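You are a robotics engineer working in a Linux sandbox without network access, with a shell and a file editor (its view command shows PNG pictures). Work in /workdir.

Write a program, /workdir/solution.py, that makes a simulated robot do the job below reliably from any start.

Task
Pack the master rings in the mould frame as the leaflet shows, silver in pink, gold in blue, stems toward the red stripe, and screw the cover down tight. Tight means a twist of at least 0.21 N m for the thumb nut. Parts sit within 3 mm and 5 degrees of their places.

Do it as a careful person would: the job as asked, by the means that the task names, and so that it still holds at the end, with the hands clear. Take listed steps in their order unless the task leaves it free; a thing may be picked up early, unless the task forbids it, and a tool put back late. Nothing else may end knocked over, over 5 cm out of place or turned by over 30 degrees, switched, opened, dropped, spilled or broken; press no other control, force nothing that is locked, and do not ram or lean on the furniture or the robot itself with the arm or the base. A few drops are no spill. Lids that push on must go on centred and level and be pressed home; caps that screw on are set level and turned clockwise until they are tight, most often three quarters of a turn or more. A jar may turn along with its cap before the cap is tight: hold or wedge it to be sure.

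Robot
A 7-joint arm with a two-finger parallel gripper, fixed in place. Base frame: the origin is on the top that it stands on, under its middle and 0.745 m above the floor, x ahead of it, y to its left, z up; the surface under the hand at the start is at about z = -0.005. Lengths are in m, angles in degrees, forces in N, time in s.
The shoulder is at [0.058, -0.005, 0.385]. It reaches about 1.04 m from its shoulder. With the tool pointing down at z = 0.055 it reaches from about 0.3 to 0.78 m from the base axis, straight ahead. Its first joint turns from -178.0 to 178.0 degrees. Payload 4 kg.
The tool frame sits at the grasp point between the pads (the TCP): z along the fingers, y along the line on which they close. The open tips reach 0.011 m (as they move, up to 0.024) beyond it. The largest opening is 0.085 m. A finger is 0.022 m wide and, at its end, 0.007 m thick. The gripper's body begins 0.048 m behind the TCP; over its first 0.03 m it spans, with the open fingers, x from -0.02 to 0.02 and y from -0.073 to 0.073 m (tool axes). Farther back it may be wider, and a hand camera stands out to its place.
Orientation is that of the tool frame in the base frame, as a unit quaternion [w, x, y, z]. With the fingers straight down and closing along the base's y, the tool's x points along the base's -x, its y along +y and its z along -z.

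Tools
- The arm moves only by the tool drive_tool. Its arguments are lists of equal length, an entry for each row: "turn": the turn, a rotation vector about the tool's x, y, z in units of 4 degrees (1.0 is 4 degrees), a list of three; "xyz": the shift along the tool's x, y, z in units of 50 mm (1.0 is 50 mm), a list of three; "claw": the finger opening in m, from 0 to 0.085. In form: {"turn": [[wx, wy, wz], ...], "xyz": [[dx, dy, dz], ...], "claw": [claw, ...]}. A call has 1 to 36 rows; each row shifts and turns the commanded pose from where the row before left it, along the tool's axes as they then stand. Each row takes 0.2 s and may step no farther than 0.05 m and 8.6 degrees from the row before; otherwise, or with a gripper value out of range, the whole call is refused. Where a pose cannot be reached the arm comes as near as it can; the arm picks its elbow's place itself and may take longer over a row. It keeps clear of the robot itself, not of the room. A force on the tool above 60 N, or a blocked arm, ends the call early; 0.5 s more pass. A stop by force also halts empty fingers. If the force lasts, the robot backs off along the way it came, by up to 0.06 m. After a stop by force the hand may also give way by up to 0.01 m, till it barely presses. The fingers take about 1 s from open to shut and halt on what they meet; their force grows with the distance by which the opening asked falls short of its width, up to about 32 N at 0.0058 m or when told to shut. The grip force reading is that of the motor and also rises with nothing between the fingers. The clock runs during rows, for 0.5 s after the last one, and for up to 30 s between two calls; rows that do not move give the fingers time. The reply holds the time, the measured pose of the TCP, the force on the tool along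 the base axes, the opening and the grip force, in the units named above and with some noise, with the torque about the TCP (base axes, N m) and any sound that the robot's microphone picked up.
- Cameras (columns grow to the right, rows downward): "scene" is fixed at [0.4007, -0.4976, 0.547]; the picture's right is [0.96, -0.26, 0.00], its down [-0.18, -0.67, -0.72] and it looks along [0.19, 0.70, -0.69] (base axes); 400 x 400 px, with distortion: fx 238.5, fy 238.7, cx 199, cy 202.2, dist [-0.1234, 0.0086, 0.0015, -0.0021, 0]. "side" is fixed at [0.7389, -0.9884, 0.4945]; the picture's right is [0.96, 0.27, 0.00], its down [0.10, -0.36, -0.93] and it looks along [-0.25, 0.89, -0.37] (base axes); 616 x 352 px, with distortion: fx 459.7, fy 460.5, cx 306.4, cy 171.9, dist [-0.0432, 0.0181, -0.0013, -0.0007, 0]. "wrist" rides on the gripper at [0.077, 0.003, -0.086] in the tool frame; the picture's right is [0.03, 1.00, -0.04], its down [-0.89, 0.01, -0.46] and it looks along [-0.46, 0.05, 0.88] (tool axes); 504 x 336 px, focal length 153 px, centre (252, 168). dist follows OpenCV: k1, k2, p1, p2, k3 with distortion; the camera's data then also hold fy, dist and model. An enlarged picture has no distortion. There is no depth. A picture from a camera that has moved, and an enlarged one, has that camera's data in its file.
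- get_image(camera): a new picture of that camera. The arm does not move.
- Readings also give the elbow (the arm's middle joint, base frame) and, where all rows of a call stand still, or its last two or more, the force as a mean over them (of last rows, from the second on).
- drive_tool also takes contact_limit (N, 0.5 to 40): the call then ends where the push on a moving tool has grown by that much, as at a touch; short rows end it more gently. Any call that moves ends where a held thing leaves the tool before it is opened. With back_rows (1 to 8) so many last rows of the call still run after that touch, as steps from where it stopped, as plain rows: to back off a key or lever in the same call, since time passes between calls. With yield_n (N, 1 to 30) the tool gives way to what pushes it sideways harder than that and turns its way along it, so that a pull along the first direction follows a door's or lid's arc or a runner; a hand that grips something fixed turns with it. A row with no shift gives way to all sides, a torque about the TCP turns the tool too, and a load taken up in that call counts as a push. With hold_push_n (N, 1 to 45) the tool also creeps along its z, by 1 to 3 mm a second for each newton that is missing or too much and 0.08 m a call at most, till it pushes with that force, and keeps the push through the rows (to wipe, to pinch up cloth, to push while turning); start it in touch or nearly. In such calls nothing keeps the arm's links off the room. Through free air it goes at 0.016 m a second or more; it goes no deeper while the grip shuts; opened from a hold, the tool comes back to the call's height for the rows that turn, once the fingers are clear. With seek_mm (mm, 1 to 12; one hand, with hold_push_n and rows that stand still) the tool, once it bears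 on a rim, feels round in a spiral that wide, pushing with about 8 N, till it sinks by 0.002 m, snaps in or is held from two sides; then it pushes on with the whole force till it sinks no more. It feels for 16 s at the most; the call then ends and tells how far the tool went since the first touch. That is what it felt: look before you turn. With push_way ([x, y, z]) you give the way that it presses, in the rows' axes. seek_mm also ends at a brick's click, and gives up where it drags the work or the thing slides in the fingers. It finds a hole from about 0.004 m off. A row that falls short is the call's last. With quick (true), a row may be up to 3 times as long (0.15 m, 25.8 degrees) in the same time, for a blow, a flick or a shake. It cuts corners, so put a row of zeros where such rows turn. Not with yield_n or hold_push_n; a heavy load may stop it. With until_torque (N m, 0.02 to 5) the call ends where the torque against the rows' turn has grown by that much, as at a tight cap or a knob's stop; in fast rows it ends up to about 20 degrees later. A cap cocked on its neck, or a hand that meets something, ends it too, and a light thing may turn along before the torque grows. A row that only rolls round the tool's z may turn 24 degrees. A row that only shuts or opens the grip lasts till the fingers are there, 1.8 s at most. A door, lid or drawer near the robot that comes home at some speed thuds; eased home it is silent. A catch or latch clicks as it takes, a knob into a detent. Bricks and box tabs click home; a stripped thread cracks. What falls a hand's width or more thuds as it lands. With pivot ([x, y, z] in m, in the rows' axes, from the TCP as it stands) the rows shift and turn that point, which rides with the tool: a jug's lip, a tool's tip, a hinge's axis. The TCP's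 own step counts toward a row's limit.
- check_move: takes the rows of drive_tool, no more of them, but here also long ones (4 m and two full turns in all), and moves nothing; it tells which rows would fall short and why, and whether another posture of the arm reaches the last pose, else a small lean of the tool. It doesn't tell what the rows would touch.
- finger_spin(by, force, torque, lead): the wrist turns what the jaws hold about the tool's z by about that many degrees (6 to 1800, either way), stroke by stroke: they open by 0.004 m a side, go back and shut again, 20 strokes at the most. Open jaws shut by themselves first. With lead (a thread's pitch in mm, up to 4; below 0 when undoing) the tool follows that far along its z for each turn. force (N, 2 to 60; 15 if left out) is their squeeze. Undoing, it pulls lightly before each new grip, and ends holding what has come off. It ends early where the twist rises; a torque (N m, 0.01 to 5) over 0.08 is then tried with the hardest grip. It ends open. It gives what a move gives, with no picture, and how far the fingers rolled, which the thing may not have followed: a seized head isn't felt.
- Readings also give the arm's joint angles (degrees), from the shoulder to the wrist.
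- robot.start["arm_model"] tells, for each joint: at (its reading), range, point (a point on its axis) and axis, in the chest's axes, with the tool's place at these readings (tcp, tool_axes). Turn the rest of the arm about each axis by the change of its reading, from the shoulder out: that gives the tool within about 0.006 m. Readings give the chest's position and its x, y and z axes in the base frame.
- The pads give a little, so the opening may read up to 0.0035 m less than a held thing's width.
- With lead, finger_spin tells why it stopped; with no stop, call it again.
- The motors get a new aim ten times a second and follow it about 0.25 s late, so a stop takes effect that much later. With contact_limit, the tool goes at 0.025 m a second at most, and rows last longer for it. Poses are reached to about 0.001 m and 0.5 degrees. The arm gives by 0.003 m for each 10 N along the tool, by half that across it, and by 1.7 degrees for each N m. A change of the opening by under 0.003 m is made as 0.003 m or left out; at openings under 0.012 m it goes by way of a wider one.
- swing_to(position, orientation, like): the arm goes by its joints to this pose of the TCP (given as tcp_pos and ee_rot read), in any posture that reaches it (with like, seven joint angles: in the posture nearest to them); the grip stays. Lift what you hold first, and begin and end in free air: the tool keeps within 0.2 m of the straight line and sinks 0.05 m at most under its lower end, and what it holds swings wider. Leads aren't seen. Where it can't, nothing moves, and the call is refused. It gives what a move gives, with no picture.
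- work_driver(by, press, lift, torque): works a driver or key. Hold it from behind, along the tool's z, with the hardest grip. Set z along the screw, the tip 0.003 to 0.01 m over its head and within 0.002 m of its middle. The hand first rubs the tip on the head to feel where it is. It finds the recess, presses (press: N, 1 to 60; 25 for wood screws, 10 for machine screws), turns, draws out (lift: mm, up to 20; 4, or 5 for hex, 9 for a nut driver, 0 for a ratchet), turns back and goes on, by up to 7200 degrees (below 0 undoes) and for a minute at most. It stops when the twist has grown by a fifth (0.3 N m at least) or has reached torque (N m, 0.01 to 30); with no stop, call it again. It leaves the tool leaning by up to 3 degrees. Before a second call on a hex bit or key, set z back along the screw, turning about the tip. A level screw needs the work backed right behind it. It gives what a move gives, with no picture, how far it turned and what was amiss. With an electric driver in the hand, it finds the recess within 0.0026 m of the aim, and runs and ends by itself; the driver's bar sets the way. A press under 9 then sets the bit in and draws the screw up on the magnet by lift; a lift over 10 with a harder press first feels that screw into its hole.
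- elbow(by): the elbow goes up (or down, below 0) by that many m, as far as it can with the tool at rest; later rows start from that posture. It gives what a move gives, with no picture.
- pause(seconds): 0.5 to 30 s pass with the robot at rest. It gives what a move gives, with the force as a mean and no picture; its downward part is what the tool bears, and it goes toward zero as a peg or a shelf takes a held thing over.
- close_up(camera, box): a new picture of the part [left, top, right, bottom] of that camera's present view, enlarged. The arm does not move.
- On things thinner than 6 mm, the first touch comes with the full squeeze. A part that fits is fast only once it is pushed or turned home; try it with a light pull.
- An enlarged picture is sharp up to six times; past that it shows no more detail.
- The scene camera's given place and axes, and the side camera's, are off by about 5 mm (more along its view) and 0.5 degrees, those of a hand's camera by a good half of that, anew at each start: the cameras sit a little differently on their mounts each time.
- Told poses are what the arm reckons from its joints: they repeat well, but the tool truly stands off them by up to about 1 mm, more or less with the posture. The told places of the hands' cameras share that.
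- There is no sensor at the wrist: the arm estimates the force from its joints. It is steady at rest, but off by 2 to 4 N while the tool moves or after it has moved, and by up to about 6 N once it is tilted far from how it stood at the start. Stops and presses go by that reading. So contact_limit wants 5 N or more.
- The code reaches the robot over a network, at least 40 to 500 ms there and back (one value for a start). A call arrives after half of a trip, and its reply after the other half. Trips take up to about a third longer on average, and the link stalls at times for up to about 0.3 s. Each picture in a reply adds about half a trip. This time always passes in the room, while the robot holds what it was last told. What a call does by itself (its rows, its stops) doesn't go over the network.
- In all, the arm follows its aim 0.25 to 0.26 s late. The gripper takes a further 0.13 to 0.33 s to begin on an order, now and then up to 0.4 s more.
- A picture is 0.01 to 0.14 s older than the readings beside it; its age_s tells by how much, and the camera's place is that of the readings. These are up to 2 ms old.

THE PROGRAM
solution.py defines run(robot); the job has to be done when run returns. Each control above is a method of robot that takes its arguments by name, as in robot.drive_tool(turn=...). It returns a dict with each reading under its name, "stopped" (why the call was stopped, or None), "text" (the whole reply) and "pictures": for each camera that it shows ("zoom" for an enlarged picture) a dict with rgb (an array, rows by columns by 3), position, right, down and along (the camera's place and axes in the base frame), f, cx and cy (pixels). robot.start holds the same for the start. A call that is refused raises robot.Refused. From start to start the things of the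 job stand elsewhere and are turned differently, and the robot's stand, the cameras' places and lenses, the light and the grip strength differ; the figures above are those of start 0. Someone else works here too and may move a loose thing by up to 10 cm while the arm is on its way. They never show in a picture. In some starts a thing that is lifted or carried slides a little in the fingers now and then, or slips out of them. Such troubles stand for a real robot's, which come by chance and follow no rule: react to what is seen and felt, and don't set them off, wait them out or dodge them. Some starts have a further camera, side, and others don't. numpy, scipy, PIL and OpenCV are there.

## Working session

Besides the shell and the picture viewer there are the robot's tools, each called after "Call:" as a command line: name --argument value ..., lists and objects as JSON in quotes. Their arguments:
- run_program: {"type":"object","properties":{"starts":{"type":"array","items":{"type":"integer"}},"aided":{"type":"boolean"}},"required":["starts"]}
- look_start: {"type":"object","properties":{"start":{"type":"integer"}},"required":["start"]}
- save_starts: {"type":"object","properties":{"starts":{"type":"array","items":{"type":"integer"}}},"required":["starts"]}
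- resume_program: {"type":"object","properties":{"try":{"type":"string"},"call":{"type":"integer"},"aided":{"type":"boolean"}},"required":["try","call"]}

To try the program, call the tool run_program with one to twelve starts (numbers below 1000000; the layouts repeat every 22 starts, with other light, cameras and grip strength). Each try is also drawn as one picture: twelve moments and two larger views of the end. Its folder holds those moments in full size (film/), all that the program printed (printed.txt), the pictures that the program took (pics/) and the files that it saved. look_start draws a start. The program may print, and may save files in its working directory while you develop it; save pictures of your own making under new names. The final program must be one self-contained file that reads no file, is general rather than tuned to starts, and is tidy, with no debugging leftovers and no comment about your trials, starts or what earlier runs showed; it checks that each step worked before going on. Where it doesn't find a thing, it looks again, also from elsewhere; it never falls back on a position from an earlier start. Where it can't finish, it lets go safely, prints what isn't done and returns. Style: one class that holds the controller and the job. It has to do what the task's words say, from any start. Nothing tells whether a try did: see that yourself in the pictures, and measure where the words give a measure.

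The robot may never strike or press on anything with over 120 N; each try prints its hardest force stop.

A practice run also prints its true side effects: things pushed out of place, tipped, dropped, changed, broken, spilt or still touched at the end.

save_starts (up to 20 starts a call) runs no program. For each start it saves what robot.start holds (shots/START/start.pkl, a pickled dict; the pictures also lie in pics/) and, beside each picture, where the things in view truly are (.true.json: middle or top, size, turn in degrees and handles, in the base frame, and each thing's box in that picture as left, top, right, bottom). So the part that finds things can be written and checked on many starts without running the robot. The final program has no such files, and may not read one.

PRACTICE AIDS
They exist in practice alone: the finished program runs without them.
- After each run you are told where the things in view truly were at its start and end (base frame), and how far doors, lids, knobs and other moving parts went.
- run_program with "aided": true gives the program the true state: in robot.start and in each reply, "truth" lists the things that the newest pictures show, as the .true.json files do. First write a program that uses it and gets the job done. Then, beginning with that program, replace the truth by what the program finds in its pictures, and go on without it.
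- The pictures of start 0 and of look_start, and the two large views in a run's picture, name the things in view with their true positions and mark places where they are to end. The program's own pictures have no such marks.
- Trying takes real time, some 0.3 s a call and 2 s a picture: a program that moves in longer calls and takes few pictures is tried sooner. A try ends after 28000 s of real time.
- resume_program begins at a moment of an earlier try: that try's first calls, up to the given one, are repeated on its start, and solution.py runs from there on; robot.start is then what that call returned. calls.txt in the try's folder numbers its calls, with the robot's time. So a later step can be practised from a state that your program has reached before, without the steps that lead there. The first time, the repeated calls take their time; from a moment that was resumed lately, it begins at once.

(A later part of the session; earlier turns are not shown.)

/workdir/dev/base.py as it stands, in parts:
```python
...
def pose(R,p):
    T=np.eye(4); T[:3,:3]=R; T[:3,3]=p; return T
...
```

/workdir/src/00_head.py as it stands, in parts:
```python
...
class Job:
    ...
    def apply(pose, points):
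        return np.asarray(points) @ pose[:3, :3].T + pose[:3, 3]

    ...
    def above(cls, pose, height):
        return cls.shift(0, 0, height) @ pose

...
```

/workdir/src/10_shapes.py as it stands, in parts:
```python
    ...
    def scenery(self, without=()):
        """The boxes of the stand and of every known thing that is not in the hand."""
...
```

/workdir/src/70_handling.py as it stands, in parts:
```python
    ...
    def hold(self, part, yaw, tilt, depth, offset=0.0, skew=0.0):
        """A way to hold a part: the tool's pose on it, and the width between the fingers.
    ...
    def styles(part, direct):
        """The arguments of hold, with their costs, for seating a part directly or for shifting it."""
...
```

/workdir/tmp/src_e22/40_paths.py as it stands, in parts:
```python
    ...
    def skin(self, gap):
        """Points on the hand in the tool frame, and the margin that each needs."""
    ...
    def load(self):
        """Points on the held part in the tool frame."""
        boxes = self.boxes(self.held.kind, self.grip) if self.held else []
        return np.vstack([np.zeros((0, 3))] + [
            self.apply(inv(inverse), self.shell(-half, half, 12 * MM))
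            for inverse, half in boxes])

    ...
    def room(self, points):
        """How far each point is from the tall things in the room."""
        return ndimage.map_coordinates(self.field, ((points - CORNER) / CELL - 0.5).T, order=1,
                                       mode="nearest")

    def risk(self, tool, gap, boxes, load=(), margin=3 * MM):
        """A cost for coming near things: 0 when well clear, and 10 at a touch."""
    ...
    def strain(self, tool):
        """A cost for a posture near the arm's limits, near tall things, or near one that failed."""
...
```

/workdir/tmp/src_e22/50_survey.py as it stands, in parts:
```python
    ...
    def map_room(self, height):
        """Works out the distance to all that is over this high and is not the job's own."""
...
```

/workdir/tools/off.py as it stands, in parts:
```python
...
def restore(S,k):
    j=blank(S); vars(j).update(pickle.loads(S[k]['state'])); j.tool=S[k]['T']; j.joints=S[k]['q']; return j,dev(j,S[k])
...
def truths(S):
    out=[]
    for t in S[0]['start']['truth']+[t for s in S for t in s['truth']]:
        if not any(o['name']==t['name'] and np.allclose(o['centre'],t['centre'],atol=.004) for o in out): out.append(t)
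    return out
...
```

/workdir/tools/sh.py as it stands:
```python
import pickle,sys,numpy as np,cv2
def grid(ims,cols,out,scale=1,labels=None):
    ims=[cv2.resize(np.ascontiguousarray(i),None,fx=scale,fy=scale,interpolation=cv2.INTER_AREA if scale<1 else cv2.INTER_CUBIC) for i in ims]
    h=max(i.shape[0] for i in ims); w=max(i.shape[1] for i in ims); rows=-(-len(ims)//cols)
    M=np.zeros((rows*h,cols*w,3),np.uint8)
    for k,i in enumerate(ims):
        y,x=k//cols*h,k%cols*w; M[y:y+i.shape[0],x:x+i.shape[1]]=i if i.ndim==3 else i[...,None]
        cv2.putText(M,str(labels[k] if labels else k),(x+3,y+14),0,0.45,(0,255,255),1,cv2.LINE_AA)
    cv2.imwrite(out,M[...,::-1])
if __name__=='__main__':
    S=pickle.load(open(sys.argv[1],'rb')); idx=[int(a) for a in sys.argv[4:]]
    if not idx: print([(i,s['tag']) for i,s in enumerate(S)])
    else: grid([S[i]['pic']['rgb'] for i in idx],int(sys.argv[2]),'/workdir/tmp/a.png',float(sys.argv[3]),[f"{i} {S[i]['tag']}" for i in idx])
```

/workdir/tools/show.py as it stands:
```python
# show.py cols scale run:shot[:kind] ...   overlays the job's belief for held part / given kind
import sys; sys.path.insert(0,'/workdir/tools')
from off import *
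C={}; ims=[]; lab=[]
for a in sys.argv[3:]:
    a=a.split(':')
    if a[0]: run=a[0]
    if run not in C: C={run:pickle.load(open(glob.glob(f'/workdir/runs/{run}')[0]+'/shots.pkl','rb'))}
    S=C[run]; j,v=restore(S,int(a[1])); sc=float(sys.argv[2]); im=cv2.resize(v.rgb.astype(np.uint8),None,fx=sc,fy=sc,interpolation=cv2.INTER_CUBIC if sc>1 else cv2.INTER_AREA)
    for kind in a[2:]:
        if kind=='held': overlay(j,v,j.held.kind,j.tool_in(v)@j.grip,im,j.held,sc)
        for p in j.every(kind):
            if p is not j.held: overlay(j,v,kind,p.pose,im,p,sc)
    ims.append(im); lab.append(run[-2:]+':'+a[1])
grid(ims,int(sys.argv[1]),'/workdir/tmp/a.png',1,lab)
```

```bash
cd /workdir; cat src/30_motion.py src/50_survey.py src/80_job.py
```

```text
    # -------------------------------------------------------------- motion

    def note(self, reply):
        """Takes in the readings of a reply, and returns why the call stopped, if it did."""
        self.tool = self.shift(*reply["tcp_pos"])
        self.tool[:3, :3] = Rotation.from_quat(np.roll(reply["ee_rot"], -1)).as_matrix()
        self.joints = np.array(reply["joint angles"])
        self.gap = reply["finger_gap"]
        self.reply = reply
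        if self.held and (self.gap < max(self.width / 2, self.width - 9 * MM) or not self.squeezing()):
            part, self.held, self.claw = self.held, None, max(NARROW, self.width + 5 * MM)
            part.pose, part.fallen = self.tool @ self.grip, True
            raise self.Trouble(f"the {part.kind} slipped out of the fingers")
        return reply["stopped"]

    def squeezing(self):
        return self.reply["finger_force"] > 1

    def chain(self, joints):
        """The tool's pose, and the joints' points and axes, at these joint angles."""
        pose, points, axes = np.eye(4), [], []
        for point, axis, angle in zip(self.arm.points, self.arm.axes, joints - self.arm.at):
            points.append(self.apply(pose, point))
            axes.append(pose[:3, :3] @ axis)
            hinge = self.turn(axis, angle)
            hinge[:3, 3] = point - hinge[:3, :3] @ point
            pose = pose @ hinge
        return pose @ self.arm.tool, np.array(points), np.array(axes)

    @staticmethod
    def wrist(tool):
        """The way from the shoulder to the wrist."""
        return tool[:3, 3] - WRIST * tool[:3, 2] - SHOULDER

    def posture(self, tool):
        """Joint angles that reach a pose with the elbow up and off the mast, or None."""
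        wrist = self.wrist(tool)
        span = norm(wrist)
        if not NEAREST < span < FARTHEST:
            return None
        bend = np.arccos((span ** 2 - UPPER_ARM ** 2 - FOREARM ** 2) / (2 * UPPER_ARM * FOREARM))
        lean = np.arccos(wrist[2] / span) - np.arcsin(FOREARM * np.sin(bend) / span)
        heading, lean, bend = self.bearing(wrist), np.degrees(lean), np.degrees(bend)
        hand = self.turn(Y, -lean - bend) @ self.turn(Z, -heading) @ tool
        flex, side = np.degrees(np.arccos(np.clip(hand[2, 2], -1, 1))), self.bearing(hand[:, 2])
        if abs(side) > 90:
            flex, side = -flex, self.wrap(side + 180)
        side *= min(1, abs(flex) / 30) ** 2
        roll = self.bearing((-hand[0, 0] - hand[1, 1], hand[0, 1] - hand[1, 0]))
        return self.reach(tool, np.array([heading, lean, 0, bend, -side, flex, self.wrap(side - roll)]))

    def reach(self, tool, joints, fenced=True):
        """The joint angles for a pose that lie near to the given ones, or None."""
        ease = np.array([1, 1, 0.4, 1, 1, 1, 1])
        for iteration in range(30):
            pose, points, axes = self.chain(joints)
            way, limit = min(ELBOW_FENCE, key=lambda fence: fence[1] - points[3] @ fence[0])
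            error = np.r_[tool[:3, 3] - pose[:3, 3],
                          WRIST * cv2.Rodrigues(tool[:3, :3] @ pose[:3, :3].T)[0].ravel(),
                          fenced * max(0, limit - iteration * MM - points[3] @ way)]
            if norm(error[:6]) < 0.3 * MM and error[6] < 5 * MM:
                return joints
            elbow = np.cross(axes, points[3] - points) @ way * (np.arange(7) < 3) * (error[6] > 0)
            slopes = np.column_stack([np.cross(axes, pose[:3, 3] - points), WRIST * axes, elbow]).T * ease
            step = ease * np.degrees(
                slopes.T @ np.linalg.solve(slopes @ slopes.T + 1e-5 * np.eye(7), error))
            joints = np.clip(joints + step / max(1, np.abs(step).max() / 20), *self.arm.limits)
        return None

    def blend(self, start, end, share):
        rotation = self.rotation_vector(inv(start) @ end)
        return self.shift(*(end - start)[:3, 3] * share) @ start @ self.turn(rotation, share)

    def between(self, start, end, step=0.03, degrees=6.0):
        """The poses after start on the straight way to end."""
        distance, angle = self.difference(start, end)
        count = int(max(distance / step, angle / degrees)) + 1
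        return [self.blend(start, end, (index + 1) / count) for index in range(count)]

    def follow(self, poses, **options):
        """Drives through the poses, a row each. Returns why it stopped early, if it did."""
        limits = np.multiply((0.045, 8.4), 3 if options.get("quick") else 1)
        poses = [pose for step in zip([self.tool] + poses, poses) for pose in self.between(*step, *limits)]
        for first in range(0, len(poses), 36):
            batch = poses[first:first + 36]
            steps = [inv(a) @ b for a, b in zip([self.tool] + batch, batch)]
            stopped = self.note(self.robot.drive_tool(
                turn=[(self.rotation_vector(step) / 4).tolist() for step in steps],
                xyz=[(step[:3, 3] / 0.05).tolist() for step in steps],
                claw=[self.claw] * len(steps), **options))
            if stopped:
                return stopped
        return None

    def move(self, pose, step=0.03, **options):
        return self.follow(self.between(self.tool, pose, step), **options)

    def lift(self, height):
        self.move(self.above(self.tool, height), 8 * MM)

    def feel(self, pose, step=1.5 * MM, force=7):
        """Moves slowly, and tells whether something was touched on the way."""
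        return bool(self.move(pose, step, contact_limit=force))

    def settle(self, pose, tolerance=0.2 * MM):
        """Reaches a pose exactly, unless something is in the way.

        The joints stick in small moves, so each correction repeats the same run-up.
        """
        tips, aim = self.shift(0, 0, self.tip(self.gap)), pose
        aside = self.shift(*self.turn(Z, self.bearing(self.wrist(pose)) + 45)[:3, 0] * 4 * MM)
        for attempt in range(10):
            over = self.above(aim, 5 * MM)
            detour = aside @ over @ self.turn(Z, 1.5)
            self.follow(self.between(self.tool, detour) + [detour, over, aim])
            miss = inv(self.tool @ tips) @ pose @ tips
            error = max(norm(miss[:3, 3] * (1, 1, 0.4)),
                        norm(self.rotation_vector(miss) * (0.3, 0.3, 1)) * MM)
            if error < tolerance * (1 + attempt / 10) or self.reply["ft_force"][2] > 8:
                return
            aim = self.blend(self.tool, pose, 0.6)

    def set_claw(self, opening):
        self.claw = float(np.clip(opening, 0, OPEN))
        self.follow([self.tool] * 2)

    def swing(self, joints):
        """Goes to a posture by the joints, in short stretches."""
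        start = self.joints
        count = int(np.abs((joints - start) * (1, 1, 1, 1, 0.6, 1, 0.25)).max() / 40) + 1
        for via in np.linspace(start, joints, count + 1)[1:]:
            pose = self.chain(via)[0]
            orientation = np.roll(Rotation.from_matrix(pose[:3, :3]).as_quat(), 1)
            try:
                stopped = self.note(self.robot.swing_to(
                    position=pose[:3, 3].tolist(), orientation=orientation.tolist(),
                    like=via.tolist()))
            except self.robot.Refused:
                stopped = self.move(pose)
            if stopped:
                return stopped
        return self.rest()

    def rest(self):
        """Lets the arm come to a standstill."""
        return self.note(self.robot.pause(seconds=0.5))

    # -------------------------------------------------------------- survey

    def rise(self):
        """Takes the hand straight up and in, over whatever may stand on the table."""
        up = self.above(self.tool, max(0, 0.44 - self.tool[2, 3]))
        wrist = self.wrist(up) * (1, 1, 0)
        near = self.shift(*wrist * (0.37 / norm(wrist) - 1)) @ up
        self.follow(self.between(self.tool, up) + self.between(up, near))
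        self.lookout(self.bearing(wrist), 0.42, 0.56, 0, 0)

    def lookout(self, heading, radius, height, tilt, roll):
        """Takes the camera to a point of an arc high above the table."""
        pose = (self.shift(*self.polar(heading, radius, height)) @ self.attitude(heading, tilt, roll)
                @ self.shift(*-self.mount[:3, 3]))
        joints = self.posture(pose)
        self.arrive(pose, self.move(pose) if joints is None else self.swing(joints))

    def polar(self, heading, radius, height):
        return SHOULDER * (1, 1, 0) + self.apply(self.turn(Z, heading), (radius, 0, height))

    def sweep(self, headings, tilt, distance, roll=0):
        """Looks from the arc over a band of the table. Returns wide and enlarged views."""
        wide, close = [], []
        for index, heading in enumerate(headings):
            self.lookout(heading, *((0.48, 0.56), (0.45, 0.53))[index % 2], tilt, roll)
            wide.append(self.look())
            for toward in (heading, 1.45 * heading) if abs(heading) > 45 else (heading,):
                close.append(self.look(self.around(self.polar(toward, distance, 0), 0.22)))
        return wide, close

    def surface_points(self, views, tilt):
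        """For each view, the points in space on which its neighbours agree."""
        lens, (width, height) = views[0], views[0].size
        pixels = np.dstack(np.meshgrid(np.arange(width), np.arange(height))).reshape(-1, 2)
        rays = np.column_stack([(pixels - lens.centre) / lens.f, np.ones(len(pixels))])
        free = self.visible(lens, self.apply(self.eye(lens), 0.2 * rays), self.blockers(lens))
        free = ndimage.binary_erosion(free.reshape(height, width), iterations=5)
        matrix = np.array([[lens.f, 0, lens.centre[0]], [0, lens.f, lens.centre[1]], [0, 0, 1]])
        greys = [view.tone.mean(axis=2) for view in views]
        details = [(grey - cv2.GaussianBlur(grey, (0, 0), 3)) * free for grey in greys]
        nearness = np.arange(0.9, 4.5, 0.035)
        for index, (view, detail) in enumerate(zip(views, details)):
            eye = self.eye(view)
            normal = self.attitude(self.bearing(eye[:3, 3] - SHOULDER), tilt, 0)[:3, 2] @ eye[:3, :3]
            power = cv2.blur(detail ** 2, (7, 7)) + np.float32(0.6 * view.noise) ** 2
            scores = np.zeros((len(nearness), height, width), np.float32)
            for other in sorted(range(len(views)), key=lambda other: abs(other - index))[1:5]:
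                step = inv(self.eye(views[other])) @ eye
                for score, near in zip(scores, nearness):
                    mapping = step[:3, :3] + np.outer(step[:3, 3], normal) * near
                    seen = cv2.warpPerspective(
                        details[other], matrix @ mapping @ inv(matrix), (width, height),
                        flags=cv2.INTER_LINEAR | cv2.WARP_INVERSE_MAP)
                    score += np.maximum(0, 2 * cv2.blur(seen * detail, (7, 7))
                                        / (power + cv2.blur(seen ** 2, (7, 7)))) ** 2
            best, top = scores.argmax(axis=0), scores.max(axis=0)
            for level, score in enumerate(scores):
                score[np.abs(best - level) < 7] = 0
            slope = np.hypot(*np.gradient(greys[index]))
            sure = ((top > 1.4) & (scores.max(axis=0) < 0.7 * top)
                    & (slope > 0.6 * ndimage.maximum_filter(slope, 11))
                    & (slope > view.noise)).ravel()
            depths = 1 / (nearness[best.ravel()[sure]] * (rays[sure] @ normal))
            yield self.apply(eye, rays[sure] * depths[:, None])

    def relief(self, sweeps):
        """The height of what the sweeps show over each cell of the grid, or -1 for nothing."""
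        votes, hit = np.zeros(CELLS, np.uint8), np.zeros(CELLS, bool)
        bounds = np.column_stack([CORNER, CORNER + CELL * np.array(CELLS)])
        for points in itertools.chain(*(self.surface_points(*sweep) for sweep in sweeps)):
            counts = np.histogramdd(points, CELLS, bounds)[0]
            hit |= counts > 0
            votes += ndimage.uniform_filter(counts, 3) * 27 > 2.5
        levels = CORNER[2] + CELL * (np.arange(CELLS[2]) + 0.5)
        return np.where(hit & (votes > 1), levels, -1.0).max(axis=2)

    @staticmethod
    def grid():
        """The middles of the cells of the room's plan."""
        return CORNER[:2] + CELL * (np.moveaxis(np.indices(CELLS[:2]), 0, -1) + 0.5)

    def footprint(self, boxes):
        """How far each cell of the room's plan lies outside the boxes, seen from above."""
        least = np.full(CELLS[:2], np.inf)
        for inverse, half in boxes:
            level = np.full(CELLS[:2], inv(inverse)[2, 3])
            beyond = np.abs(self.apply(inverse, np.dstack([self.grid(), level]))) - half
            least = np.minimum(least, norm(np.maximum(beyond, 0), axis=2))
        return least

    def map_room(self, height):
        """Works out the distance to all that is over this high and is not the job's own."""
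        stand, *_ = boxes = self.scenery()
        own = (self.footprint(boxes) < 0.025) & (self.heights < self.table + 0.075)
        self.heights[own | (self.footprint([stand]) < 0.05)] = -1
        seen = self.heights > -1
        outline = cv2.convexHull(np.argwhere(seen.T).astype(np.int32))
        inside = cv2.fillConvexPoly(seen.astype(np.uint8), outline, 1)
        nearest = tuple(ndimage.distance_transform_edt(~seen, return_indices=True)[1])
        # A bare wall shows no depth: expect one behind the outermost raised things.
        wall = ((inside == 0) & (ndimage.maximum_filter(self.heights, 7)[nearest] > 0.03)
                & (norm(self.grid() - SHOULDER[:2], axis=2) > 0.57))
        tall = np.where(self.heights > self.table + height, self.heights, -1)
        tall = np.where(wall, 1.0, ndimage.grey_closing(tall, 3))
        levels = CORNER[2] + CELL * np.arange(CELLS[2])
        self.field = ndimage.distance_transform_edt(tall[..., None] < levels, CELL)

    def survey(self, roll):
        """Looks over the whole table. Returns the wide views by sweeps, and enlarged views."""
        self.rise()
        near, near_close = self.sweep(np.linspace(68, -65, 10), 0, 0.33, roll)
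        far, far_close = self.sweep(np.linspace(-65, 68, 14), 36, 0.73, roll)
        return [(near, 0), (far, 36)], near_close + far_close

    def level(self, kind):
        """The height at which the top of a waiting part is expected."""
        return self.table + RAISED.get(kind, SIZE[kind][2]) * self.unit

    def candidates(self, kind, views, height):
        """The poses at which views seem to show a kind of part, the likeliest first."""
        hits = []
        for view in views:
            middle = np.linalg.solve(self.homography(view, (0, 0), height, 1), [*view.size / 2, 1])
            hits += self.detect(view, kind, np.r_[middle[:2] / middle[2], height], 0.3, most=4)
        groups = []
        for score, pose in sorted(hits, key=lambda hit: -hit[0]):
            if score < 0.5 or self.room(pose[None, :3, 3])[0] < 0.008:
                continue
            for scores, first in groups:
                if self.difference(first, pose)[0] < 0.015 + 0.2 * self.extent(kind):
                    scores.append(score)
                    break
            else:
                groups.append(([score], pose))
        groups.sort(key=lambda group: -np.dot((group[0] + [0.4, 0.4])[:3], (2, 1, 1)))
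        return [pose for _, pose in groups if norm(pose[:2, 3] - SHOULDER[:2]) < 1.0]


    # ------------------------------------------------------------- the job

    def find_again(self, part):
        """Looks for a part nearby and then everywhere. Tells whether it was found."""
        def found(kind, pose, radius):
            part.kind, there = kind, False
            self.relocate(part, pose)
            try:
                there = self.inspect(part, radius)
            finally:
                if not there:
                    part.kind = known[0]
                    self.relocate(part, known[1])
            return there

        known = part.kind, part.pose
        kinds = TOPPLED.get(part.kind.split()[-1], (part.kind,)) * (part.seat is None)
        ways = [(kind, self.resting(part.pose, kind, floor)) for floor in (0, 14, 30) for kind in kinds]
        if part.fallen:
            ways = ways + [known] + [(part.kind, part.origin)] * (part.kind == "pin")
        elif found(*known, 0.02) or found(*known, 0.13):
            return True
        else:
            ways, part.fallen = [known] + ways, part.seat is None
        trials = [(*way, radius) for radius in (0.05, 0.14) for way in ways]
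        # Straight edges may pass for a standing ring, so that is tried last.
        if any(found(*trial) for trial in sorted(trials, key=lambda trial: trial[0] == "standing ring")):
            return True
        if self.held:
            self.set_aside()
        for roll in (0, 25):
            _, views = self.survey(roll)
            for kind, level in [(kind, pose[2, 3]) for kind, pose in ways[:3]]:
                poses = self.candidates(kind, views, level)[:4]
                if any(found(kind, self.above(pose, level - pose[2, 3]), 0.03) for pose in poses):
                    return True
        return False

    def fetch(self, part, seat):
        """Gets a part into the hand in a way that suits its seat."""
        if part.kind == "nut" and seat is not None and self.at_seat(part, seat, 4 * MM, 0):
            self.unscrew(part)
        for other in self.every("nut"):
            if (other.seat is None and self.lies_on(other, part, 8 * MM)
                    and other.pose[2, 3] > part.pose[2, 3] + 8 * MM and self.find_again(other)):
                self.fetch(other, None)
        for detours in range(1 if seat is None else 4):
            hold, direct = self.choose_hold(part, seat, detours)
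            self.pick(part, hold, direct)
            if direct:
                return
            self.set_aside()
            if part.fallen and not self.find_again(part):
                break
        if seat is not None:
            raise self.Trouble(f"the {part.kind} cannot be taken the right way")

    def at_seat(self, part, seat, distance, angle):
        """Whether a part is over or in its seat, within a distance and an angle."""
        step = inv(self.nearest_turn(part.kind, self.base.pose @ seat, part.pose)) @ part.pose
        return (part.kind in STOCK and norm(step[:2, 3]) < distance
                and (part.kind in ROUND or abs(self.bearing(step[:3, 0])) < angle))

    def confirm(self, part, seat):
        """Checks that a part sits in its seat. Parts in the frame are pressed home for that."""
        if part.kind in SUNK:
            frame, goal = self.every("frame")[0], self.base.pose @ seat
            spots = (-4,) if part.kind == "ring" else (20, -20)
            heights = [self.probe(goal @ self.shift(0, y * self.unit, 0), True) for y in spots]
            sighting = self.face(frame, distance=0.17) and self.sight(frame, 0.015)
            if not sighting:
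                if self.find_again(self.base):
                    self.probe(frame.pose, True)
                raise self.Trouble("the frame is not where it was")
            view, pose = sighting
            self.relocate(frame, pose)
            part.pose = self.fit([(view, self.base.pose @ seat)], part.kind, (1, 1, 0, 0, 0, 1.5), part)
            seated = (-2 * MM < min(heights) and max(heights) < SEATED + 0.4 * MM
                      and self.likeness(view, part.kind, part.pose, part) > 0.5)
        else:
            seated = (self.inspect(part, 0.01)
                      and abs(part.pose[2, 3] - (self.base.pose @ seat)[2, 3]) < 2 * MM
                      and (self.at_seat(part, seat, 1.5 * MM, 4) or self.find_again(self.base)))
        if not seated or not self.at_seat(part, seat, 2.5 * MM, 4):
            raise self.Trouble(f"the {part.kind} does not sit in its place")
        measured = inv(self.base.pose) @ part.pose
        part.seat = measured if part.kind in SUNK else self.nearest_turn(part.kind, seat, measured)
        part.pose, part.fallen = self.base.pose @ part.seat, False

    def withdraw(self):
        """Frees the fingers of what they are not meant to hold, and lifts them."""
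        if self.held is None:
            self.set_claw(max(NARROW, self.claw, self.gap + 5 * MM * self.squeezing()))
        self.lift(np.clip(self.table + 0.12 - self.tool[2, 3], 0, 0.06))

    def install(self, part, seat):
        """Brings a part to its seat, trying again after mishaps."""
        trouble, confirmations, self.unreached = None, 0, []
        entrance = self.above(seat, NUT_TRAVEL * self.unit * (part.kind == "nut"))
        for attempt in range(ATTEMPTS):
            try:
                if attempt:
                    self.withdraw()
                    if self.held and (self.held is not part or attempt % 2 == 0):
                        self.set_aside()
                    if not (self.find_again(self.base) and (self.held or self.find_again(part))):
                        break
                leaning = part.kind == "ring" and not self.held and abs(part.pose[2, 0]) > 0.25
                if leaning and attempt % 3 == 1 and self.at_seat(part, seat, 0.01, 30):
                    self.centre(part, seat)
                    continue
                if self.held or confirmations == 2 or not self.at_seat(part, seat, 4 * MM, 8):
                    confirmations = 0
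                    if self.held is None:
                        self.fetch(part, entrance)
                    self.place(entrance)
                firm = part.kind != "nut" or self.tighten(part)
                confirmations += 1
                self.confirm(part, seat)
                if not firm:
                    self.faults.append("a nut is down but does not show the full twist")
                return
            except self.Trouble as error:
                trouble = error
        raise trouble

    def assemble(self):
        """Finds the parts, and installs them in the leaflet's order."""
        self.take_stock()
        while self.steps:
            kind, colour, position = self.steps[0]
            part = next(part for part in self.every(kind) if part.seat is None and part.colour == colour)
            seat = self.shift(*np.multiply(position, self.unit))
            if kind == "ring":
                bed = min(self.every("bed"), key=lambda bed: self.difference(bed.seat, seat)[0])
                seat = bed.seat @ self.shift(0, RECESS_Y * self.unit, 0)
            self.install(part, seat)
            self.steps.pop(0)

    def retire(self):
        """Puts down what the hand holds, and takes the hand clear."""
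        for _ in range(3):
            try:
                self.withdraw()
                if self.held is None:
                    return
                self.set_aside()
            except (self.Trouble, self.robot.Refused) as error:
                print(f"While letting go: {error}.")

    def run(self):
        """Does the job, takes the hand clear, and prints how it went."""
        try:
            self.assemble()
        except (self.Trouble, self.robot.Refused) as error:
            names = [f"{colour or ''} {kind}".strip() for kind, colour, _ in self.steps]
            self.faults += [str(error), f"not in place: {', '.join(names)}"]
        self.retire()
        print(f"Not done: {'; '.join(self.faults)}." if self.faults
              else "The mould is packed, and both nuts are tight.")
```

```bash
cd /workdir; sed -n 555,580p runs/075_start125/log.txt | cut -c1-220; echo ...; sed -n 622,637p runs/075_start125/log.txt | cut -c1-220; cat dev/dbg.py | head -80
```

```text
#452 t729.0 assemble/install/confirm/probe/lift 5  [251.8 435.6  82.2] q [ 66  49  -1 101   2  30 -91] F [1.6, 0.3, -1.1] M [-0.11, 0.26, -0.2] gap 0.0 18.1 
DBG probe -0.19 cpu 0.0
#453 t730.2 assemble/install/confirm/probe/travel/try_travel 2  [214.1 452.6  81.6] q [ 71  49   0 100   0  31 -95] F [0.6, 0.0, -1.1] M [0.26, -0.04, 0.0] gap 0.0 17.7 
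#454 t731.3 assemble/install/confirm/probe/set_claw 2  [214.  452.7  81.6] q [ 71  49   0 100   0  31 -95] F [0.9, -0.3, -0.7] M [0.27, 0.01, -0.03] gap 0.0 18.7 
#455 t733.2 assemble/install/confirm/probe/feel 6 {'contact_limit': 12} [215.  452.5  53.5] q [ 71  52   0 100   0  28 -95] F [1.3, 0.6, -0.4] M [-0.04, -0.01, 0.18] gap 0.0 18.4 
#456 t737.2 assemble/install/confirm/probe/feel 24 {'contact_limit': 6} [214.9 452.3  42.1] q [ 71  54   0 100   0  26 -95] F [0.2, -0.2, 0.0] M [0.1, -0.2, 0.19] gap 0.0 16.0 stopped in row 16: the force on the tool cha
#457 t738.5 assemble/install/confirm/probe/rest 0 {'seconds': 0.5} [214.9 452.4  42.1] q [ 71  54   0 100   0  26 -95] F [0.1, -0.2, -0.3] M [0.11, -0.21, 0.18] gap 0.0 16.1 
#458 t740.4 assemble/install/confirm/probe/lift 6  [214.8 452.5  81.8] q [ 71  49   0 100   0  31 -94] F [1.4, 0.1, -1.4] M [0.12, 0.07, 0.02] gap 0.0 17.9 
DBG probe 0.11 cpu 0.0
#459 t742.6 assemble/install/confirm/face/try_travel 2  [175.9 436.4 110.8] q [ 76  44   0 105   0  31 -96] F [1.4, -0.8, -2.0] M [0.16, 0.26, -0.04] gap 0.0 18.2 
#460 shot 122 assemble/install/confirm/sight/look
DBG sight frame None r0.015 [220.1 414.5  25. ] -113.5 [ 1. nan  1.  1.] cpu 0.0
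DBG confirm bed [-0.2  0.2  0. ] TRUE [-0.4  1.  -0.1] yaw 0.5 tilt 0/0 cpu 1.3
DBG choose_hold bed yaw 180 tilt 30 direct False side (0, 0) cpu 0.5
#461 t745.7 assemble/install/fetch/pick/set_claw 2  [176.5 437.3 110.3] q [ 75  44   0 105   0  32 -96] F [0.7, 0.7, -0.9] M [0.01, -0.06, 0.11] gap 83.5 0.1 
#462 t746.9 assemble/install/fetch/pick/close_in/face/try_travel 2  [176.5 437.3 110.3] q [ 75  44   0 105   0  32 -96] F [0.8, 0.7, -1.0] M [-0.01, -0.05, 0.11] gap 83.5 0.0 
#463 t753.4 assemble/install/fetch/pick/close_in/face/try_travel/swing 0  [382.9 631.  148. ] q [59 53 -4 83 -2 15 10] F [1.1, 2.0, -0.8] M [-0.39, 0.14, -0.03] gap 83.5 0.1 
#464 t754.6 assemble/install/fetch/pick/close_in/face/try_travel/swing/rest 0 {'seconds': 0.5} [382.8 631.  148.2] q [59 53 -4 83 -2 15 10] F [1.1, 2.0, -0.9] M [-0.38, 0.14, -0.02] gap 83.5 0.0 
#465 t755.7 assemble/install/fetch/pick/close_in/face/try_travel 2  [382.4 632.3 147.9] q [59 53 -4 82 -2 15 10] F [1.2, 2.1, -0.4] M [-0.4, 0.1, 0.02] gap 83.5 0.1 
#466 shot 123 assemble/install/fetch/pick/close_in/sight/look
DBG sight bed blue r0.015 [540.2 693.9   5.7] -111.7 [1. 1. 1.] cpu 0.0
#467 t758.6 assemble/install/fetch/pick/close_in/try_travel 7  [520.4 720.6  83.6] q [57 77  0 39 -1 33 14] F [-3.1, 3.4, 2.0] M [-0.56, -0.3, -0.18] gap 83.5 0.0 stopped in row 7: the arm was blocked (hand on something 
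DBG TROUBLE the hand did not arrive (stopped in row 7: the arm was blocked (hand on something outside); the commanded pose is now the measured one) run/run/assemble/install/fetch/pick/close_in/try_travel/arrive
#468 t759.7 assemble/install/withdraw/set_claw 2  [519.8 721.   84.5] q [56 76 -1 39 -2 33 15] F [-3.0, 2.8, 2.0] M [-0.46, -0.46, -0.16] gap 84.2 0.5 
#469 t761.2 assemble/install/withdraw/lift 4  [521.1 719.  111.2] q [56 74 -2 40 -2 35 15] F [0.4, 2.5, -2.0] M [-0.3, -0.07, -0.11] gap 83.5 0.0 
#470 t765.9 assemble/install/find_again/inspect/face/try_travel 6  [486.5 739.3 207.4] q [60 67  0 38 -1 44 11] F [1.3, 1.7, -1.2] M [-0.11, 0.06, 0.06] gap 83.5 0.1 
...
#501 t813.5 assemble/install/fetch/pick/set_claw 2  [408.2 737.8 208. ] q [ 67  61   0  49   9  40 -16] F [1.2, 3.2, -1.7] M [-0.38, 0.05, 0.1] gap 83.5 0.0 
#502 t814.7 assemble/install/fetch/pick/close_in/face/try_travel 2  [408.2 737.8 208.1] q [ 67  61   0  49   9  40 -16] F [1.2, 3.2, -1.7] M [-0.38, 0.05, 0.09] gap 83.5 0.0 
#503 t817.4 assemble/install/fetch/pick/close_in/face/try_travel/swing 0  [342.3 738.5 180.9] q [68 56 -1 76  1  6 -9] F [0.9, 2.5, -1.2] M [-0.04, 0.14, -0.03] gap 83.5 0.0 
#504 t820.0 assemble/install/fetch/pick/close_in/face/try_travel/swing 0  [343.6 654.  191.6] q [ 70  51   0 104 -19 -30  10] F [0.8, 3.5, -1.8] M [-0.21, -0.02, -0.01] gap 83.5 0.1 
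#505 t821.2 assemble/install/fetch/pick/close_in/face/try_travel/swing/rest 0 {'seconds': 0.5} [343.5 654.4 191.7] q [ 70  51   0 103 -19 -30  10] F [0.8, 3.6, -1.7] M [-0.22, -0.02, -0.02] gap 83.5 0.0 
#506 t822.4 assemble/install/fetch/pick/close_in/face/try_travel 2  [342.3 654.5 191.6] q [ 71  51   0 103 -20 -30  10] F [1.5, 4.1, -2.1] M [-0.22, -0.04, 0.05] gap 83.5 0.1 
#507 shot 130 assemble/install/fetch/pick/close_in/sight/look
DBG sight bed blue r0.015 [553.2 712.7   5.5] -121.3 [0.65 1.   0.58] cpu 0.1
#508 t825.1 assemble/install/fetch/pick/close_in/try_travel 2  [342.4 654.5 191.7] q [ 71  51   0 103 -20 -30  10] F [1.6, 4.1, -2.1] M [-0.22, -0.03, 0.05] gap 83.5 0.1 
#509 t827.1 assemble/install/fetch/pick/close_in/try_travel/swing 0  [410.2 756.4 173.9] q [ 68  62   4  77 -10 -14   1] F [0.4, 4.7, -2.6] M [-0.29, -0.17, -0.07] gap 83.5 0.1 
#510 t829.2 assemble/install/fetch/pick/close_in/try_travel/swing 0  [491.7 812.6 164.3] q [ 66  73   9  50 -10   3   1] F [0.7, 4.3, -0.5] M [-0.6, 0.09, -0.08] gap 83.5 0.0 
#511 t830.4 assemble/install/fetch/pick/close_in/try_travel/swing/rest 0 {'seconds': 0.5} [491.4 812.6 164.2] q [ 66  73   9  50 -10   3   1] F [0.6, 4.4, -0.6] M [-0.61, 0.09, -0.09] gap 83.5 0.0 
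#512 t832.9 assemble/install/fetch/pick/close_in/try_travel 9  [543.1 717.5  55.1] q [ 54  78  -4  63   1 -15   5] F [-9.1, 10.2, 6.1] M [-1.19, -0.38, -0.82] gap 83.5 0.1 
DBG TROUBLE the hand did not arrive (it fell short) run/run/assemble/install/fetch/pick/close_in/try_travel/arrive
#513 t834.0 assemble/install/withdraw/set_claw 2  [548.9 712.2  52. ] q [ 52  78  -6  62   3 -15   5] F [-1.8, 6.5, 2.7] M [-0.88, -0.11, -0.09] gap 84.2 0.9 
#514 t836.3 assemble/install/withdraw/lift 8  [551.3 708.2 104.5] q [ 50  72  -7  66   4 -13   5] F [0.7, 3.3, -1.3] M [-0.27, 0.04, 0.01] gap 83.5 0.0 

import pickle, time, traceback
np.set_printoptions(suppress=True, precision=2, linewidth=200)
LOG = open('log.txt', 'w')
def log(*a):
    print(*a, file=LOG, flush=True)
class Spy:
    def __init__(s, robot):
        s.r = robot; s.start = robot.start; s.Refused = robot.Refused; s.shots = []; s.states = {}; s.n = 0; s.job = None; s.truth = robot.start.get('truth')
    def __getattr__(s, name):
        def call(**kw):
            s.states[s.n] = s.state(); s.n += 1
            who = '/'.join(f.name for f in traceback.extract_stack()[:-1] if f.name in vars(Job) and f.name not in ('run', 'follow', 'move'))
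            try: r = getattr(s.r, name)(**kw)
            except s.Refused as e:
                s.n -= 1; log(f'#{s.n} {name} REFUSED {who}', e, kw.get('like') and np.round(kw['like'])); raise
            if r.get('truth'): s.truth = r['truth']
            if 'tcp_pos' in r:
                opts = {k: v for k, v in kw.items() if k not in ('turn', 'xyz', 'claw', 'position', 'orientation', 'like')}
                log(f"#{s.n} t{r['time']} {who}", len(kw.get('xyz', ())), opts or '', np.array(r['tcp_pos']) * 1e3, 'q', np.round(r['joint angles']).astype(int), 'F', r['ft_force'], 'M', r['moment'], 'gap', round(r['finger_gap'] * 1e3, 1), r['finger_force'], (r['stopped'] or '')[:70], *[l for l in r['text'].splitlines() if 'sound' in l or 'heard' in l])
            elif r.get('pictures'):
                pic = next(iter(r['pictures'].values()))
                log(f'#{s.n} shot {len(s.shots)} {who}')
                j = s.job
                s.shots.append(dict(tag='wide' if name == 'get_image' else 'zoom', who=who, T=j.tool.copy(), q=j.joints, gap=j.gap, pic=pic, truth=r.get('truth') or [],
                    state=s.state(), n=s.n))
            return r
        return call
    def state(s):
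        return pickle.dumps({k: v for k, v in vars(s.job).items() if k not in ('robot', 'reply', 'lens', 'heights', 'field', 'spectra', 'skins', 'arm', 'outskirts')})
    def dump(s):
        pickle.dump(dict(start=s.start, heights=s.job.heights, states=s.states), open('states.pkl', 'wb'))
        if s.shots:
            s.shots[0]['start'] = s.start; s.shots[0]['heights'] = s.job.heights
            pickle.dump(s.shots, open('shots.pkl', 'wb'))
def fmt(j, p): return f"{np.round(p[:3,3]*1e3,1)} {j.bearing(p[:3,0]):.1f}"
def wrapper(name, after, before=None):
    f = getattr(Job, name)
    def g(self, *a, **k):
        t = time.process_time(); b = before(self, *a, **k) if before else None; r = f(self, *a, **k)
        try: log('DBG', name, after(self, r if before is None else (r, b), *a, **k), f'cpu {time.process_time() - t:.1f}')
        except Exception as e: log('DBG', name, 'ERR', repr(e))
        return r
    setattr(Job, name, g)
NAME = {'base':'mould clamp base','frame':'double mould frame','cover':'cover plate','bed':'rubber bed','pad':'rubber pad','ring':'master ring','standing ring':'master ring','pin':'guide pin','lying pin':'guide pin','nut':'thumb nut','tumbled nut':'thumb nut','upturned nut':'thumb nut','upturned bed':'rubber bed','block':'pin block'}
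def versus(j, kind, pose, frame=None):
    h = SIZE[kind][2]
    c = j.apply(pose, np.multiply({'base': (0, 0, (STUD_HEIGHT - h) / 2), 'cover': (0, 0, (KNOB_HEIGHT - h) / 2), 'ring': (0, (11 - STEM) / 2, -3), 'standing ring': (0, (11 - STEM) / 2, -11)}.get(kind, (0, 0, -h / 2)), j.unit))
    ts = [t for t in j.robot.truth or [] if t['name'] == NAME[kind]]
    if not ts: return ''
    t = min(ts, key=lambda t: norm(t['centre'] - c)); R = (pose if frame is None else frame)[:3, :3]
    dy = 0 if kind in ROUND else j.wrap((t['yaw'] - j.bearing(pose[:3, 0])) * (1 if kind in KEYED else 2)) / (1 if kind in KEYED else 2)
    return f"TRUE {np.round((t['centre'] - c) @ R * 1e3, 1)} yaw {dy:.1f} tilt {t['tilt']}/{np.degrees(np.arccos(min(1, pose[2,2]))):.0f}"
wrapper('sight', lambda j, r, part, radius: f"{part.kind} {part.colour} r{radius:.3f} " + (f"{fmt(j, r[1])} {j.support(r[0], part.kind, r[1], part)}" if r else 'NONE ' + versus(j, part.kind, part.pose)))
wrapper('measure', lambda j, r, part, s: f"{part.kind} {fmt(j, part.pose)} {r} {versus(j, part.kind, part.pose)}")
wrapper('calibrate', lambda j, r, b, s: f"{r} unit {j.unit*1e3:.4f} table {j.table*1e3:.2f} corr {j.correction[:3,3]*1e3} {j.rotation_vector(j.correction)} {fmt(j, b.pose)}")
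wrapper('probe', lambda j, r, *a, **k: f"{r*1e3:.2f}")
wrapper('choose_hold', lambda j, r, part, seat, n: f"{part.kind} yaw {j.bearing(r[0].pose[:3,0]):.0f} tilt {np.degrees(np.arcsin(r[0].pose[2,0])):.0f} direct {r[1]} side {r[0].side}")
wrapper('close_in', lambda j, r, part, hover: f"{part.kind} {fmt(j, part.pose)} {versus(j, part.kind, part.pose)}")
wrapper('check_grip', lambda j, r: f"{j.held.kind} d {np.round((j.grip - r[1])[:3,3]*1e3,1)} {np.round(j.rotation_vector(j.grip @ inv(r[1])),1)} {versus(j, j.held.kind, j.tool @ j.grip, j.tool)}", lambda j: j.grip.copy())
wrapper('place', lambda j, r, seat: f"{r[1].kind} done", lambda j, seat: j.held)
wrapper('confirm', lambda j, r, part, seat: f"{part.kind} {np.round((part.seat - seat)[:3,3]*1e3,1)} {versus(j, part.kind, j.base.pose @ seat)}")
wrapper("stroke", lambda j, r, nut, holds, first=0, stop=None, sense=1: f"{len(holds[first:stop])} {r[0]} twist {r[1]:.2f} left {j.thread_left(nut)*1e3:.2f}")
wrapper('find_again', lambda j, r, part: f"{part.kind} {r} {fmt(j, part.pose)}")
def _trouble(self, *a):
    Exception.__init__(self, *a); log('DBG TROUBLE', *a, '/'.join(f.name for f in traceback.extract_stack()[:-1] if f.name in vars(Job)))
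Job.Trouble.__init__ = _trouble
def resumed(robot, blob):
    import zlib, base64
    d = pickle.loads(zlib.decompress(base64.b64decode(blob)))
    spy = Spy(robot); spy.start = d['start']; spy.n = d['n']; j = spy.job = Job(spy)
    vars(j).update(pickle.loads(d['state'])); j.heights = d['heights']; j.map_room(0.03)
    if 'tcp_pos' in robot.start: j.note(robot.start)
    else: j.rest()
    return spy, j
def guarded(spy, j, body):
    t0 = time.time()
    try: body(j)
    except Exception as e:
        log(traceback.format_exc()); print('FAILED', repr(e))
```

```bash
cd /workdir; export OMP_NUM_THREADS=1; cat > tmp/t.py <<'EOF'
import sys,re; sys.path.insert(0,'/workdir/tools')
from off import *
S=pickle.load(open('/workdir/runs/075_start125/shots.pkl','rb'))
j,v=restore(S,123); j.heights=S[0]['heights']; j.map_room(.03)
T=S[0]['start']['truth']
for t in truths(S[:124]):
    if np.hypot(t['centre'][0]-.54,t['centre'][1]-.69)<.35: print(t['name'],t['centre'],t['size'],t['yaw'])
part=[p for p in j.parts if p.kind=='bed' and p.colour=='blue'][0]
print(part.pose, j.table)
H=j.heights
i0,j0=int((.40+.6)*100),int((.55+1.2)*100)
print('      ',*[f'{(-1.2+(b+.5)/100):5.3f}' for b in range(j0,j0+14)])
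for a in range(i0,i0+26): print(f'{-.6+(a+.5)/100:.3f} ',*[f'{H[a,b]*1e3:5.0f}' if H[a,b]>-.5 else '    .' for b in range(j0,j0+14)])
here=j.scenery()
for direct in (True,False):
  out=[]
  for c,st in j.styles(part,direct):
    h=j.hold(part,*st); tool=part.pose@h.pose
    s=j.strain(tool)
    if np.isfinite(s):
        pts=j.apply(tool,j.skin(h.opening)[0]); r=j.room(pts)
        out.append((round(c+max(s,j.strain(j.above(tool,.04)))+j.risk(tool,h.opening,here),1),st,round(c,1),round(s,1),round(j.risk(tool,h.opening,here),1),round(r.min()*1e3), pts[r.argmin()]))
  out.sort(key=lambda o:o[0])
  print(direct); [print(o) for o in out[:10]]
  print('clearest'); [print(o) for o in sorted(out,key=lambda o:-o[5])[:5]]
EOF
python tmp/t.py; python tools/show.py 2 1 075_start125:123 :124 :125 :126
```

```text
rubber bed [0.257, 0.604, -0.001] [0.046, 0.071, 0.012] -74.0
master ring [0.358, 0.461, 0.017] [0.023, 0.051, 0.006] -91.0
rubber pad [0.242, 0.778, 0.008] [0.046, 0.071, 0.006] -70.0
rubber bed [0.541, 0.694, -0.001] [0.046, 0.071, 0.012] -112.0
master ring [0.358, 0.402, 0.017] [0.023, 0.051, 0.006] -90.0
leaflet [0.524, 0.415, 0.123] [0.413, 0.189, 0.261] -90.0
ring rest [0.372, 0.431, 0.005] [0.108, 0.035, 0.025] -90.0
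wooden block [0.242, 0.778, -0.001] [0.033, 0.063, 0.012] -70.0
talc jar [0.617, 0.84, 0.044] [0.084, 0.084, 0.103] -159.0
rubber bed [0.257, 0.603, 0.032] [0.046, 0.071, 0.012] -74.0
[[-0.369  0.929  0.     0.54 ]
 [-0.929 -0.369  0.     0.694]
 [ 0.     0.     1.     0.005]
 [ 0.     0.     0.     1.   ]] -0.007026742274812115
       0.555 0.565 0.575 0.585 0.595 0.605 0.615 0.625 0.635 0.645 0.655 0.665 0.675 0.685
0.405      .     .     .     .     .     .     .     .     .    -5    -5     .     .     .
0.415      .     .     .     .     .     .     .     .     .     .     .     .     .     .
0.425     15     5    15    15     5    15     5     5     .     .     .     .     .     .
0.435     15    25    25    35    25    35    25    25     5     .    35    35     .     .
0.445     35    35    35    35     .    35    45    45     .     .     .    35     .     .
0.455     55    45    35     .     .    65    65    55     .     .     .     .     .     .
0.465     65    65     .     .     .    75    75    75     .     .     .     .     .     .
0.475     95    95    85    95    95   105    95    95     .     .     .     .     .     .
0.485    135    95   105   105   125   115   115   105     .     .     .     .     .     .
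0.495    125   135     .     .     .   115   125   125   115     .     .     .     .     .
0.505    135   135   135   125     .   145   145   145     .     .     .     .     .     .
0.515      .     .     .     .     .   155   155   155     .     .     .     .     .     .
0.525    175   165   175   175   175   175   175   175     .     .     .     .     .     .
0.535      .     .   165   175   205   195   185   195     .     .     .     .     .     .
0.545    205   205   205   205   205   195   215   215     .     .     .     .     .     .
0.555      .   235   205   205   205   215   225   225     .     .     .     .     .     .
0.565    245   245   245   245   245   245   235   245     .     .     .     .     .     .
0.575    255   255   255   255   255   255   255   255     .     .     .     .     .     .
0.585    255   255   255   255   255   255   255     .     .     .     .     .     .     .
0.595      .     .     .     .     .     .     .     .     .     .     .     .     .     .
0.605      .     .     .     .     .     .     .     .     .     .     .     .     .     .
0.615      .     .     .     .     .     .     .     .     .     .     .     .     .     .
0.625      .     .     .     .     .     .     .     .     .     .     .     .     .     .
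0.635      .     .     .     .     .     .     .     .     .     .     .     .     .     .
0.645      .     .     .     .     .     .     .     .     .     .     .     .     .     .
0.655      .     .     .     .     .     .     .     .     .     .     .     .     .     .
True
clearest
False
(np.float64(33.3), (180, 30, 9.0, 0, 0), 8.0, np.float64(0.5), np.float64(24.8), 0, array([0.549, 0.619, 0.088]))
(np.float64(33.6), (180, 35, 9.0, 0, 0), 8.5, np.float64(0.2), np.float64(24.8), 0, array([0.53 , 0.619, 0.082]))
(np.float64(34.2), (180, 40, 9.0, 0, 0), 9.0, np.float64(0.4), np.float64(24.8), 0, array([0.573, 0.625, 0.044]))
(np.float64(34.3), (180, 25, 9.0, 0, 0), 7.5, np.float64(1.9), np.float64(24.8), 0, array([0.552, 0.625, 0.093]))
(np.float64(34.8), (180, 30, 9.0, 0, -8), 10.0, 0.0, np.float64(24.8), 0, array([0.539, 0.618, 0.088]))
(np.float64(34.9), (180, 45, 9.0, 0, 0), 9.5, np.float64(0.6), np.float64(24.8), 0, array([0.572, 0.622, 0.039]))
(np.float64(35.3), (180, 35, 9.0, 0, -8), 10.5, 0.0, np.float64(24.8), 0, array([0.565, 0.623, 0.049]))
(np.float64(35.5), (180, 25, 9.0, 0, -8), 9.5, np.float64(1.2), np.float64(24.8), 0, array([0.542, 0.624, 0.093]))
(np.float64(35.8), (180, 40, 9.0, 0, -8), 11.0, 0.0, np.float64(24.8), 0, array([0.563, 0.62 , 0.044]))
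(np.float64(35.9), (180, 50, 9.0, 0, 0), 10.0, np.float64(1.1), np.float64(24.8), 0, array([0.571, 0.62 , 0.034]))
clearest
(np.float64(33.3), (180, 30, 9.0, 0, 0), 8.0, np.float64(0.5), np.float64(24.8), 0, array([0.549, 0.619, 0.088]))
(np.float64(33.6), (180, 35, 9.0, 0, 0), 8.5, np.float64(0.2), np.float64(24.8), 0, array([0.53 , 0.619, 0.082]))
(np.float64(34.2), (180, 40, 9.0, 0, 0), 9.0, np.float64(0.4), np.float64(24.8), 0, array([0.573, 0.625, 0.044]))
(np.float64(34.3), (180, 25, 9.0, 0, 0), 7.5, np.float64(1.9), np.float64(24.8), 0, array([0.552, 0.625, 0.093]))
(np.float64(34.8), (180, 30, 9.0, 0, -8), 10.0, 0.0, np.float64(24.8), 0, array([0.539, 0.618, 0.088]))
```

Call:
look_start --start 125

```text
time: 0.0
tcp_pos: [0.0163, 0.4658, 0.2947]
ee_rot: [0.0, 0.0, 1.0, 0.001]
ft_force: [-0.1, 0.0, 0.0]
moment: [0.0, -0.03, 0.04]
finger_gap: 0.0851
finger_force: 0.1
joint angles: [89.3, 27.8, -8.8, 91.7, 4.7, 60.7, 80.6]
elbow: [0.068, 0.196, 0.757]
chest position: [0.0001, -0.0002, 0.3847]
chest axes: [[1.0, 0.0, 0.0], [0.0, 1.0, 0.0], [0.0, 0.0, 1.0]]
pictures: runs/076_start125/pics/000_scene.png, runs/076_start125/pics/000_wrist.png, runs/076_start125/pics/000_side.png
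```

View /workdir/tmp/a.png

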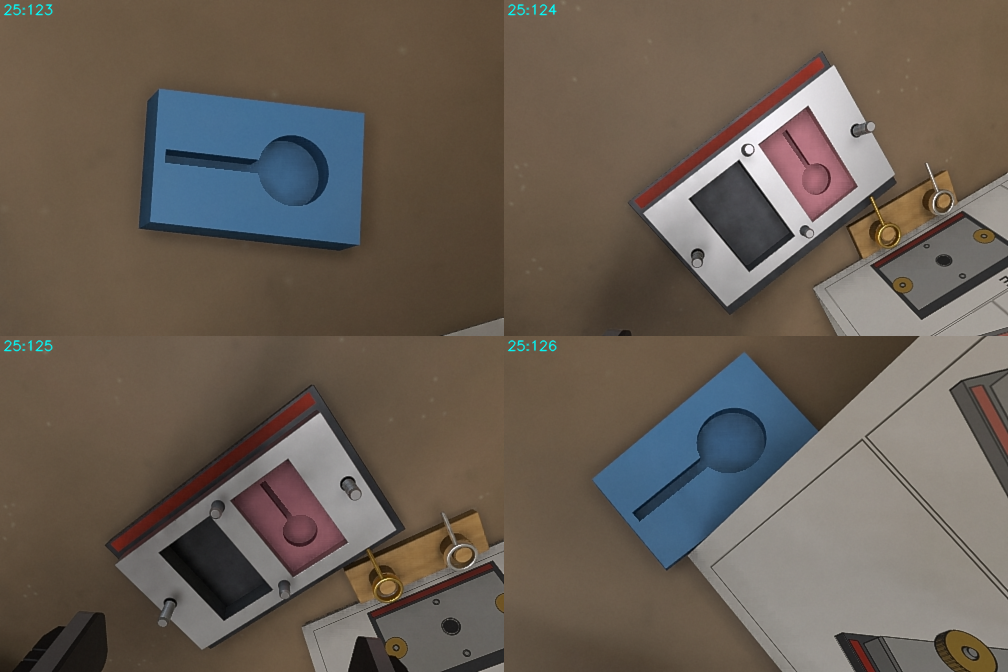

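View /workdir/runs/076_start125/pics/000_scene.png

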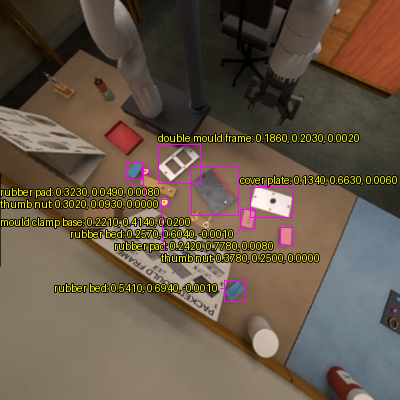

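```bash
cd /workdir; for d in runs/*_start{15,37,59,81,103}; do [ -f $d/log.txt ] && { echo $d; grep -n "choose_hold bed" $d/log.txt | cut -c1-120; grep -n "close_in bed" $d/log.txt | head -3| cut -c1-80;  }; done
```

```text
runs/034_start59
runs/035_start59
runs/046_start81
811:DBG choose_hold bed yaw 90 tilt 0 direct True cpu 0.1
875:DBG choose_hold bed yaw 180 tilt 30 direct False cpu 0.5
916:DBG choose_hold bed yaw 90 tilt 0 direct True cpu 0.1
824:DBG close_in bed [257.8 603.8   4.6] -73.7 TRUE [-0.4 -0.7  0.3] yaw -0.3 ti
887:DBG close_in bed [541.4 694.2   3.9] -111.8 TRUE [ 0.3 -0.3  1. ] yaw -0.2 t
929:DBG close_in bed [257.5 603.4   4.1] -150.0 TRUE [ 0.1 -0.7  0.8] yaw -0.0 t
runs/063_start103
471:DBG choose_hold bed yaw 90 tilt 0 direct True side (90, -15) cpu 0.1
579:DBG choose_hold bed yaw 180 tilt 30 direct False side (0, 0) cpu 0.6
613:DBG choose_hold bed yaw 90 tilt 0 direct True side (90, -15) cpu 0.1
483:DBG close_in bed [257.  603.7   4.6] -73.5 TRUE [-0.2  0.1  0.3] yaw -0.5 ti
595:DBG close_in bed [540.5 693.8   4.7] -111.6 TRUE [-0.4  0.4  0.2] yaw -0.4 t
626:DBG close_in bed [256.6 603.1   5.1] -149.9 TRUE [-0.3  0.3 -0.3] yaw -0.1 t
runs/064_start103
runs/065_start103
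```

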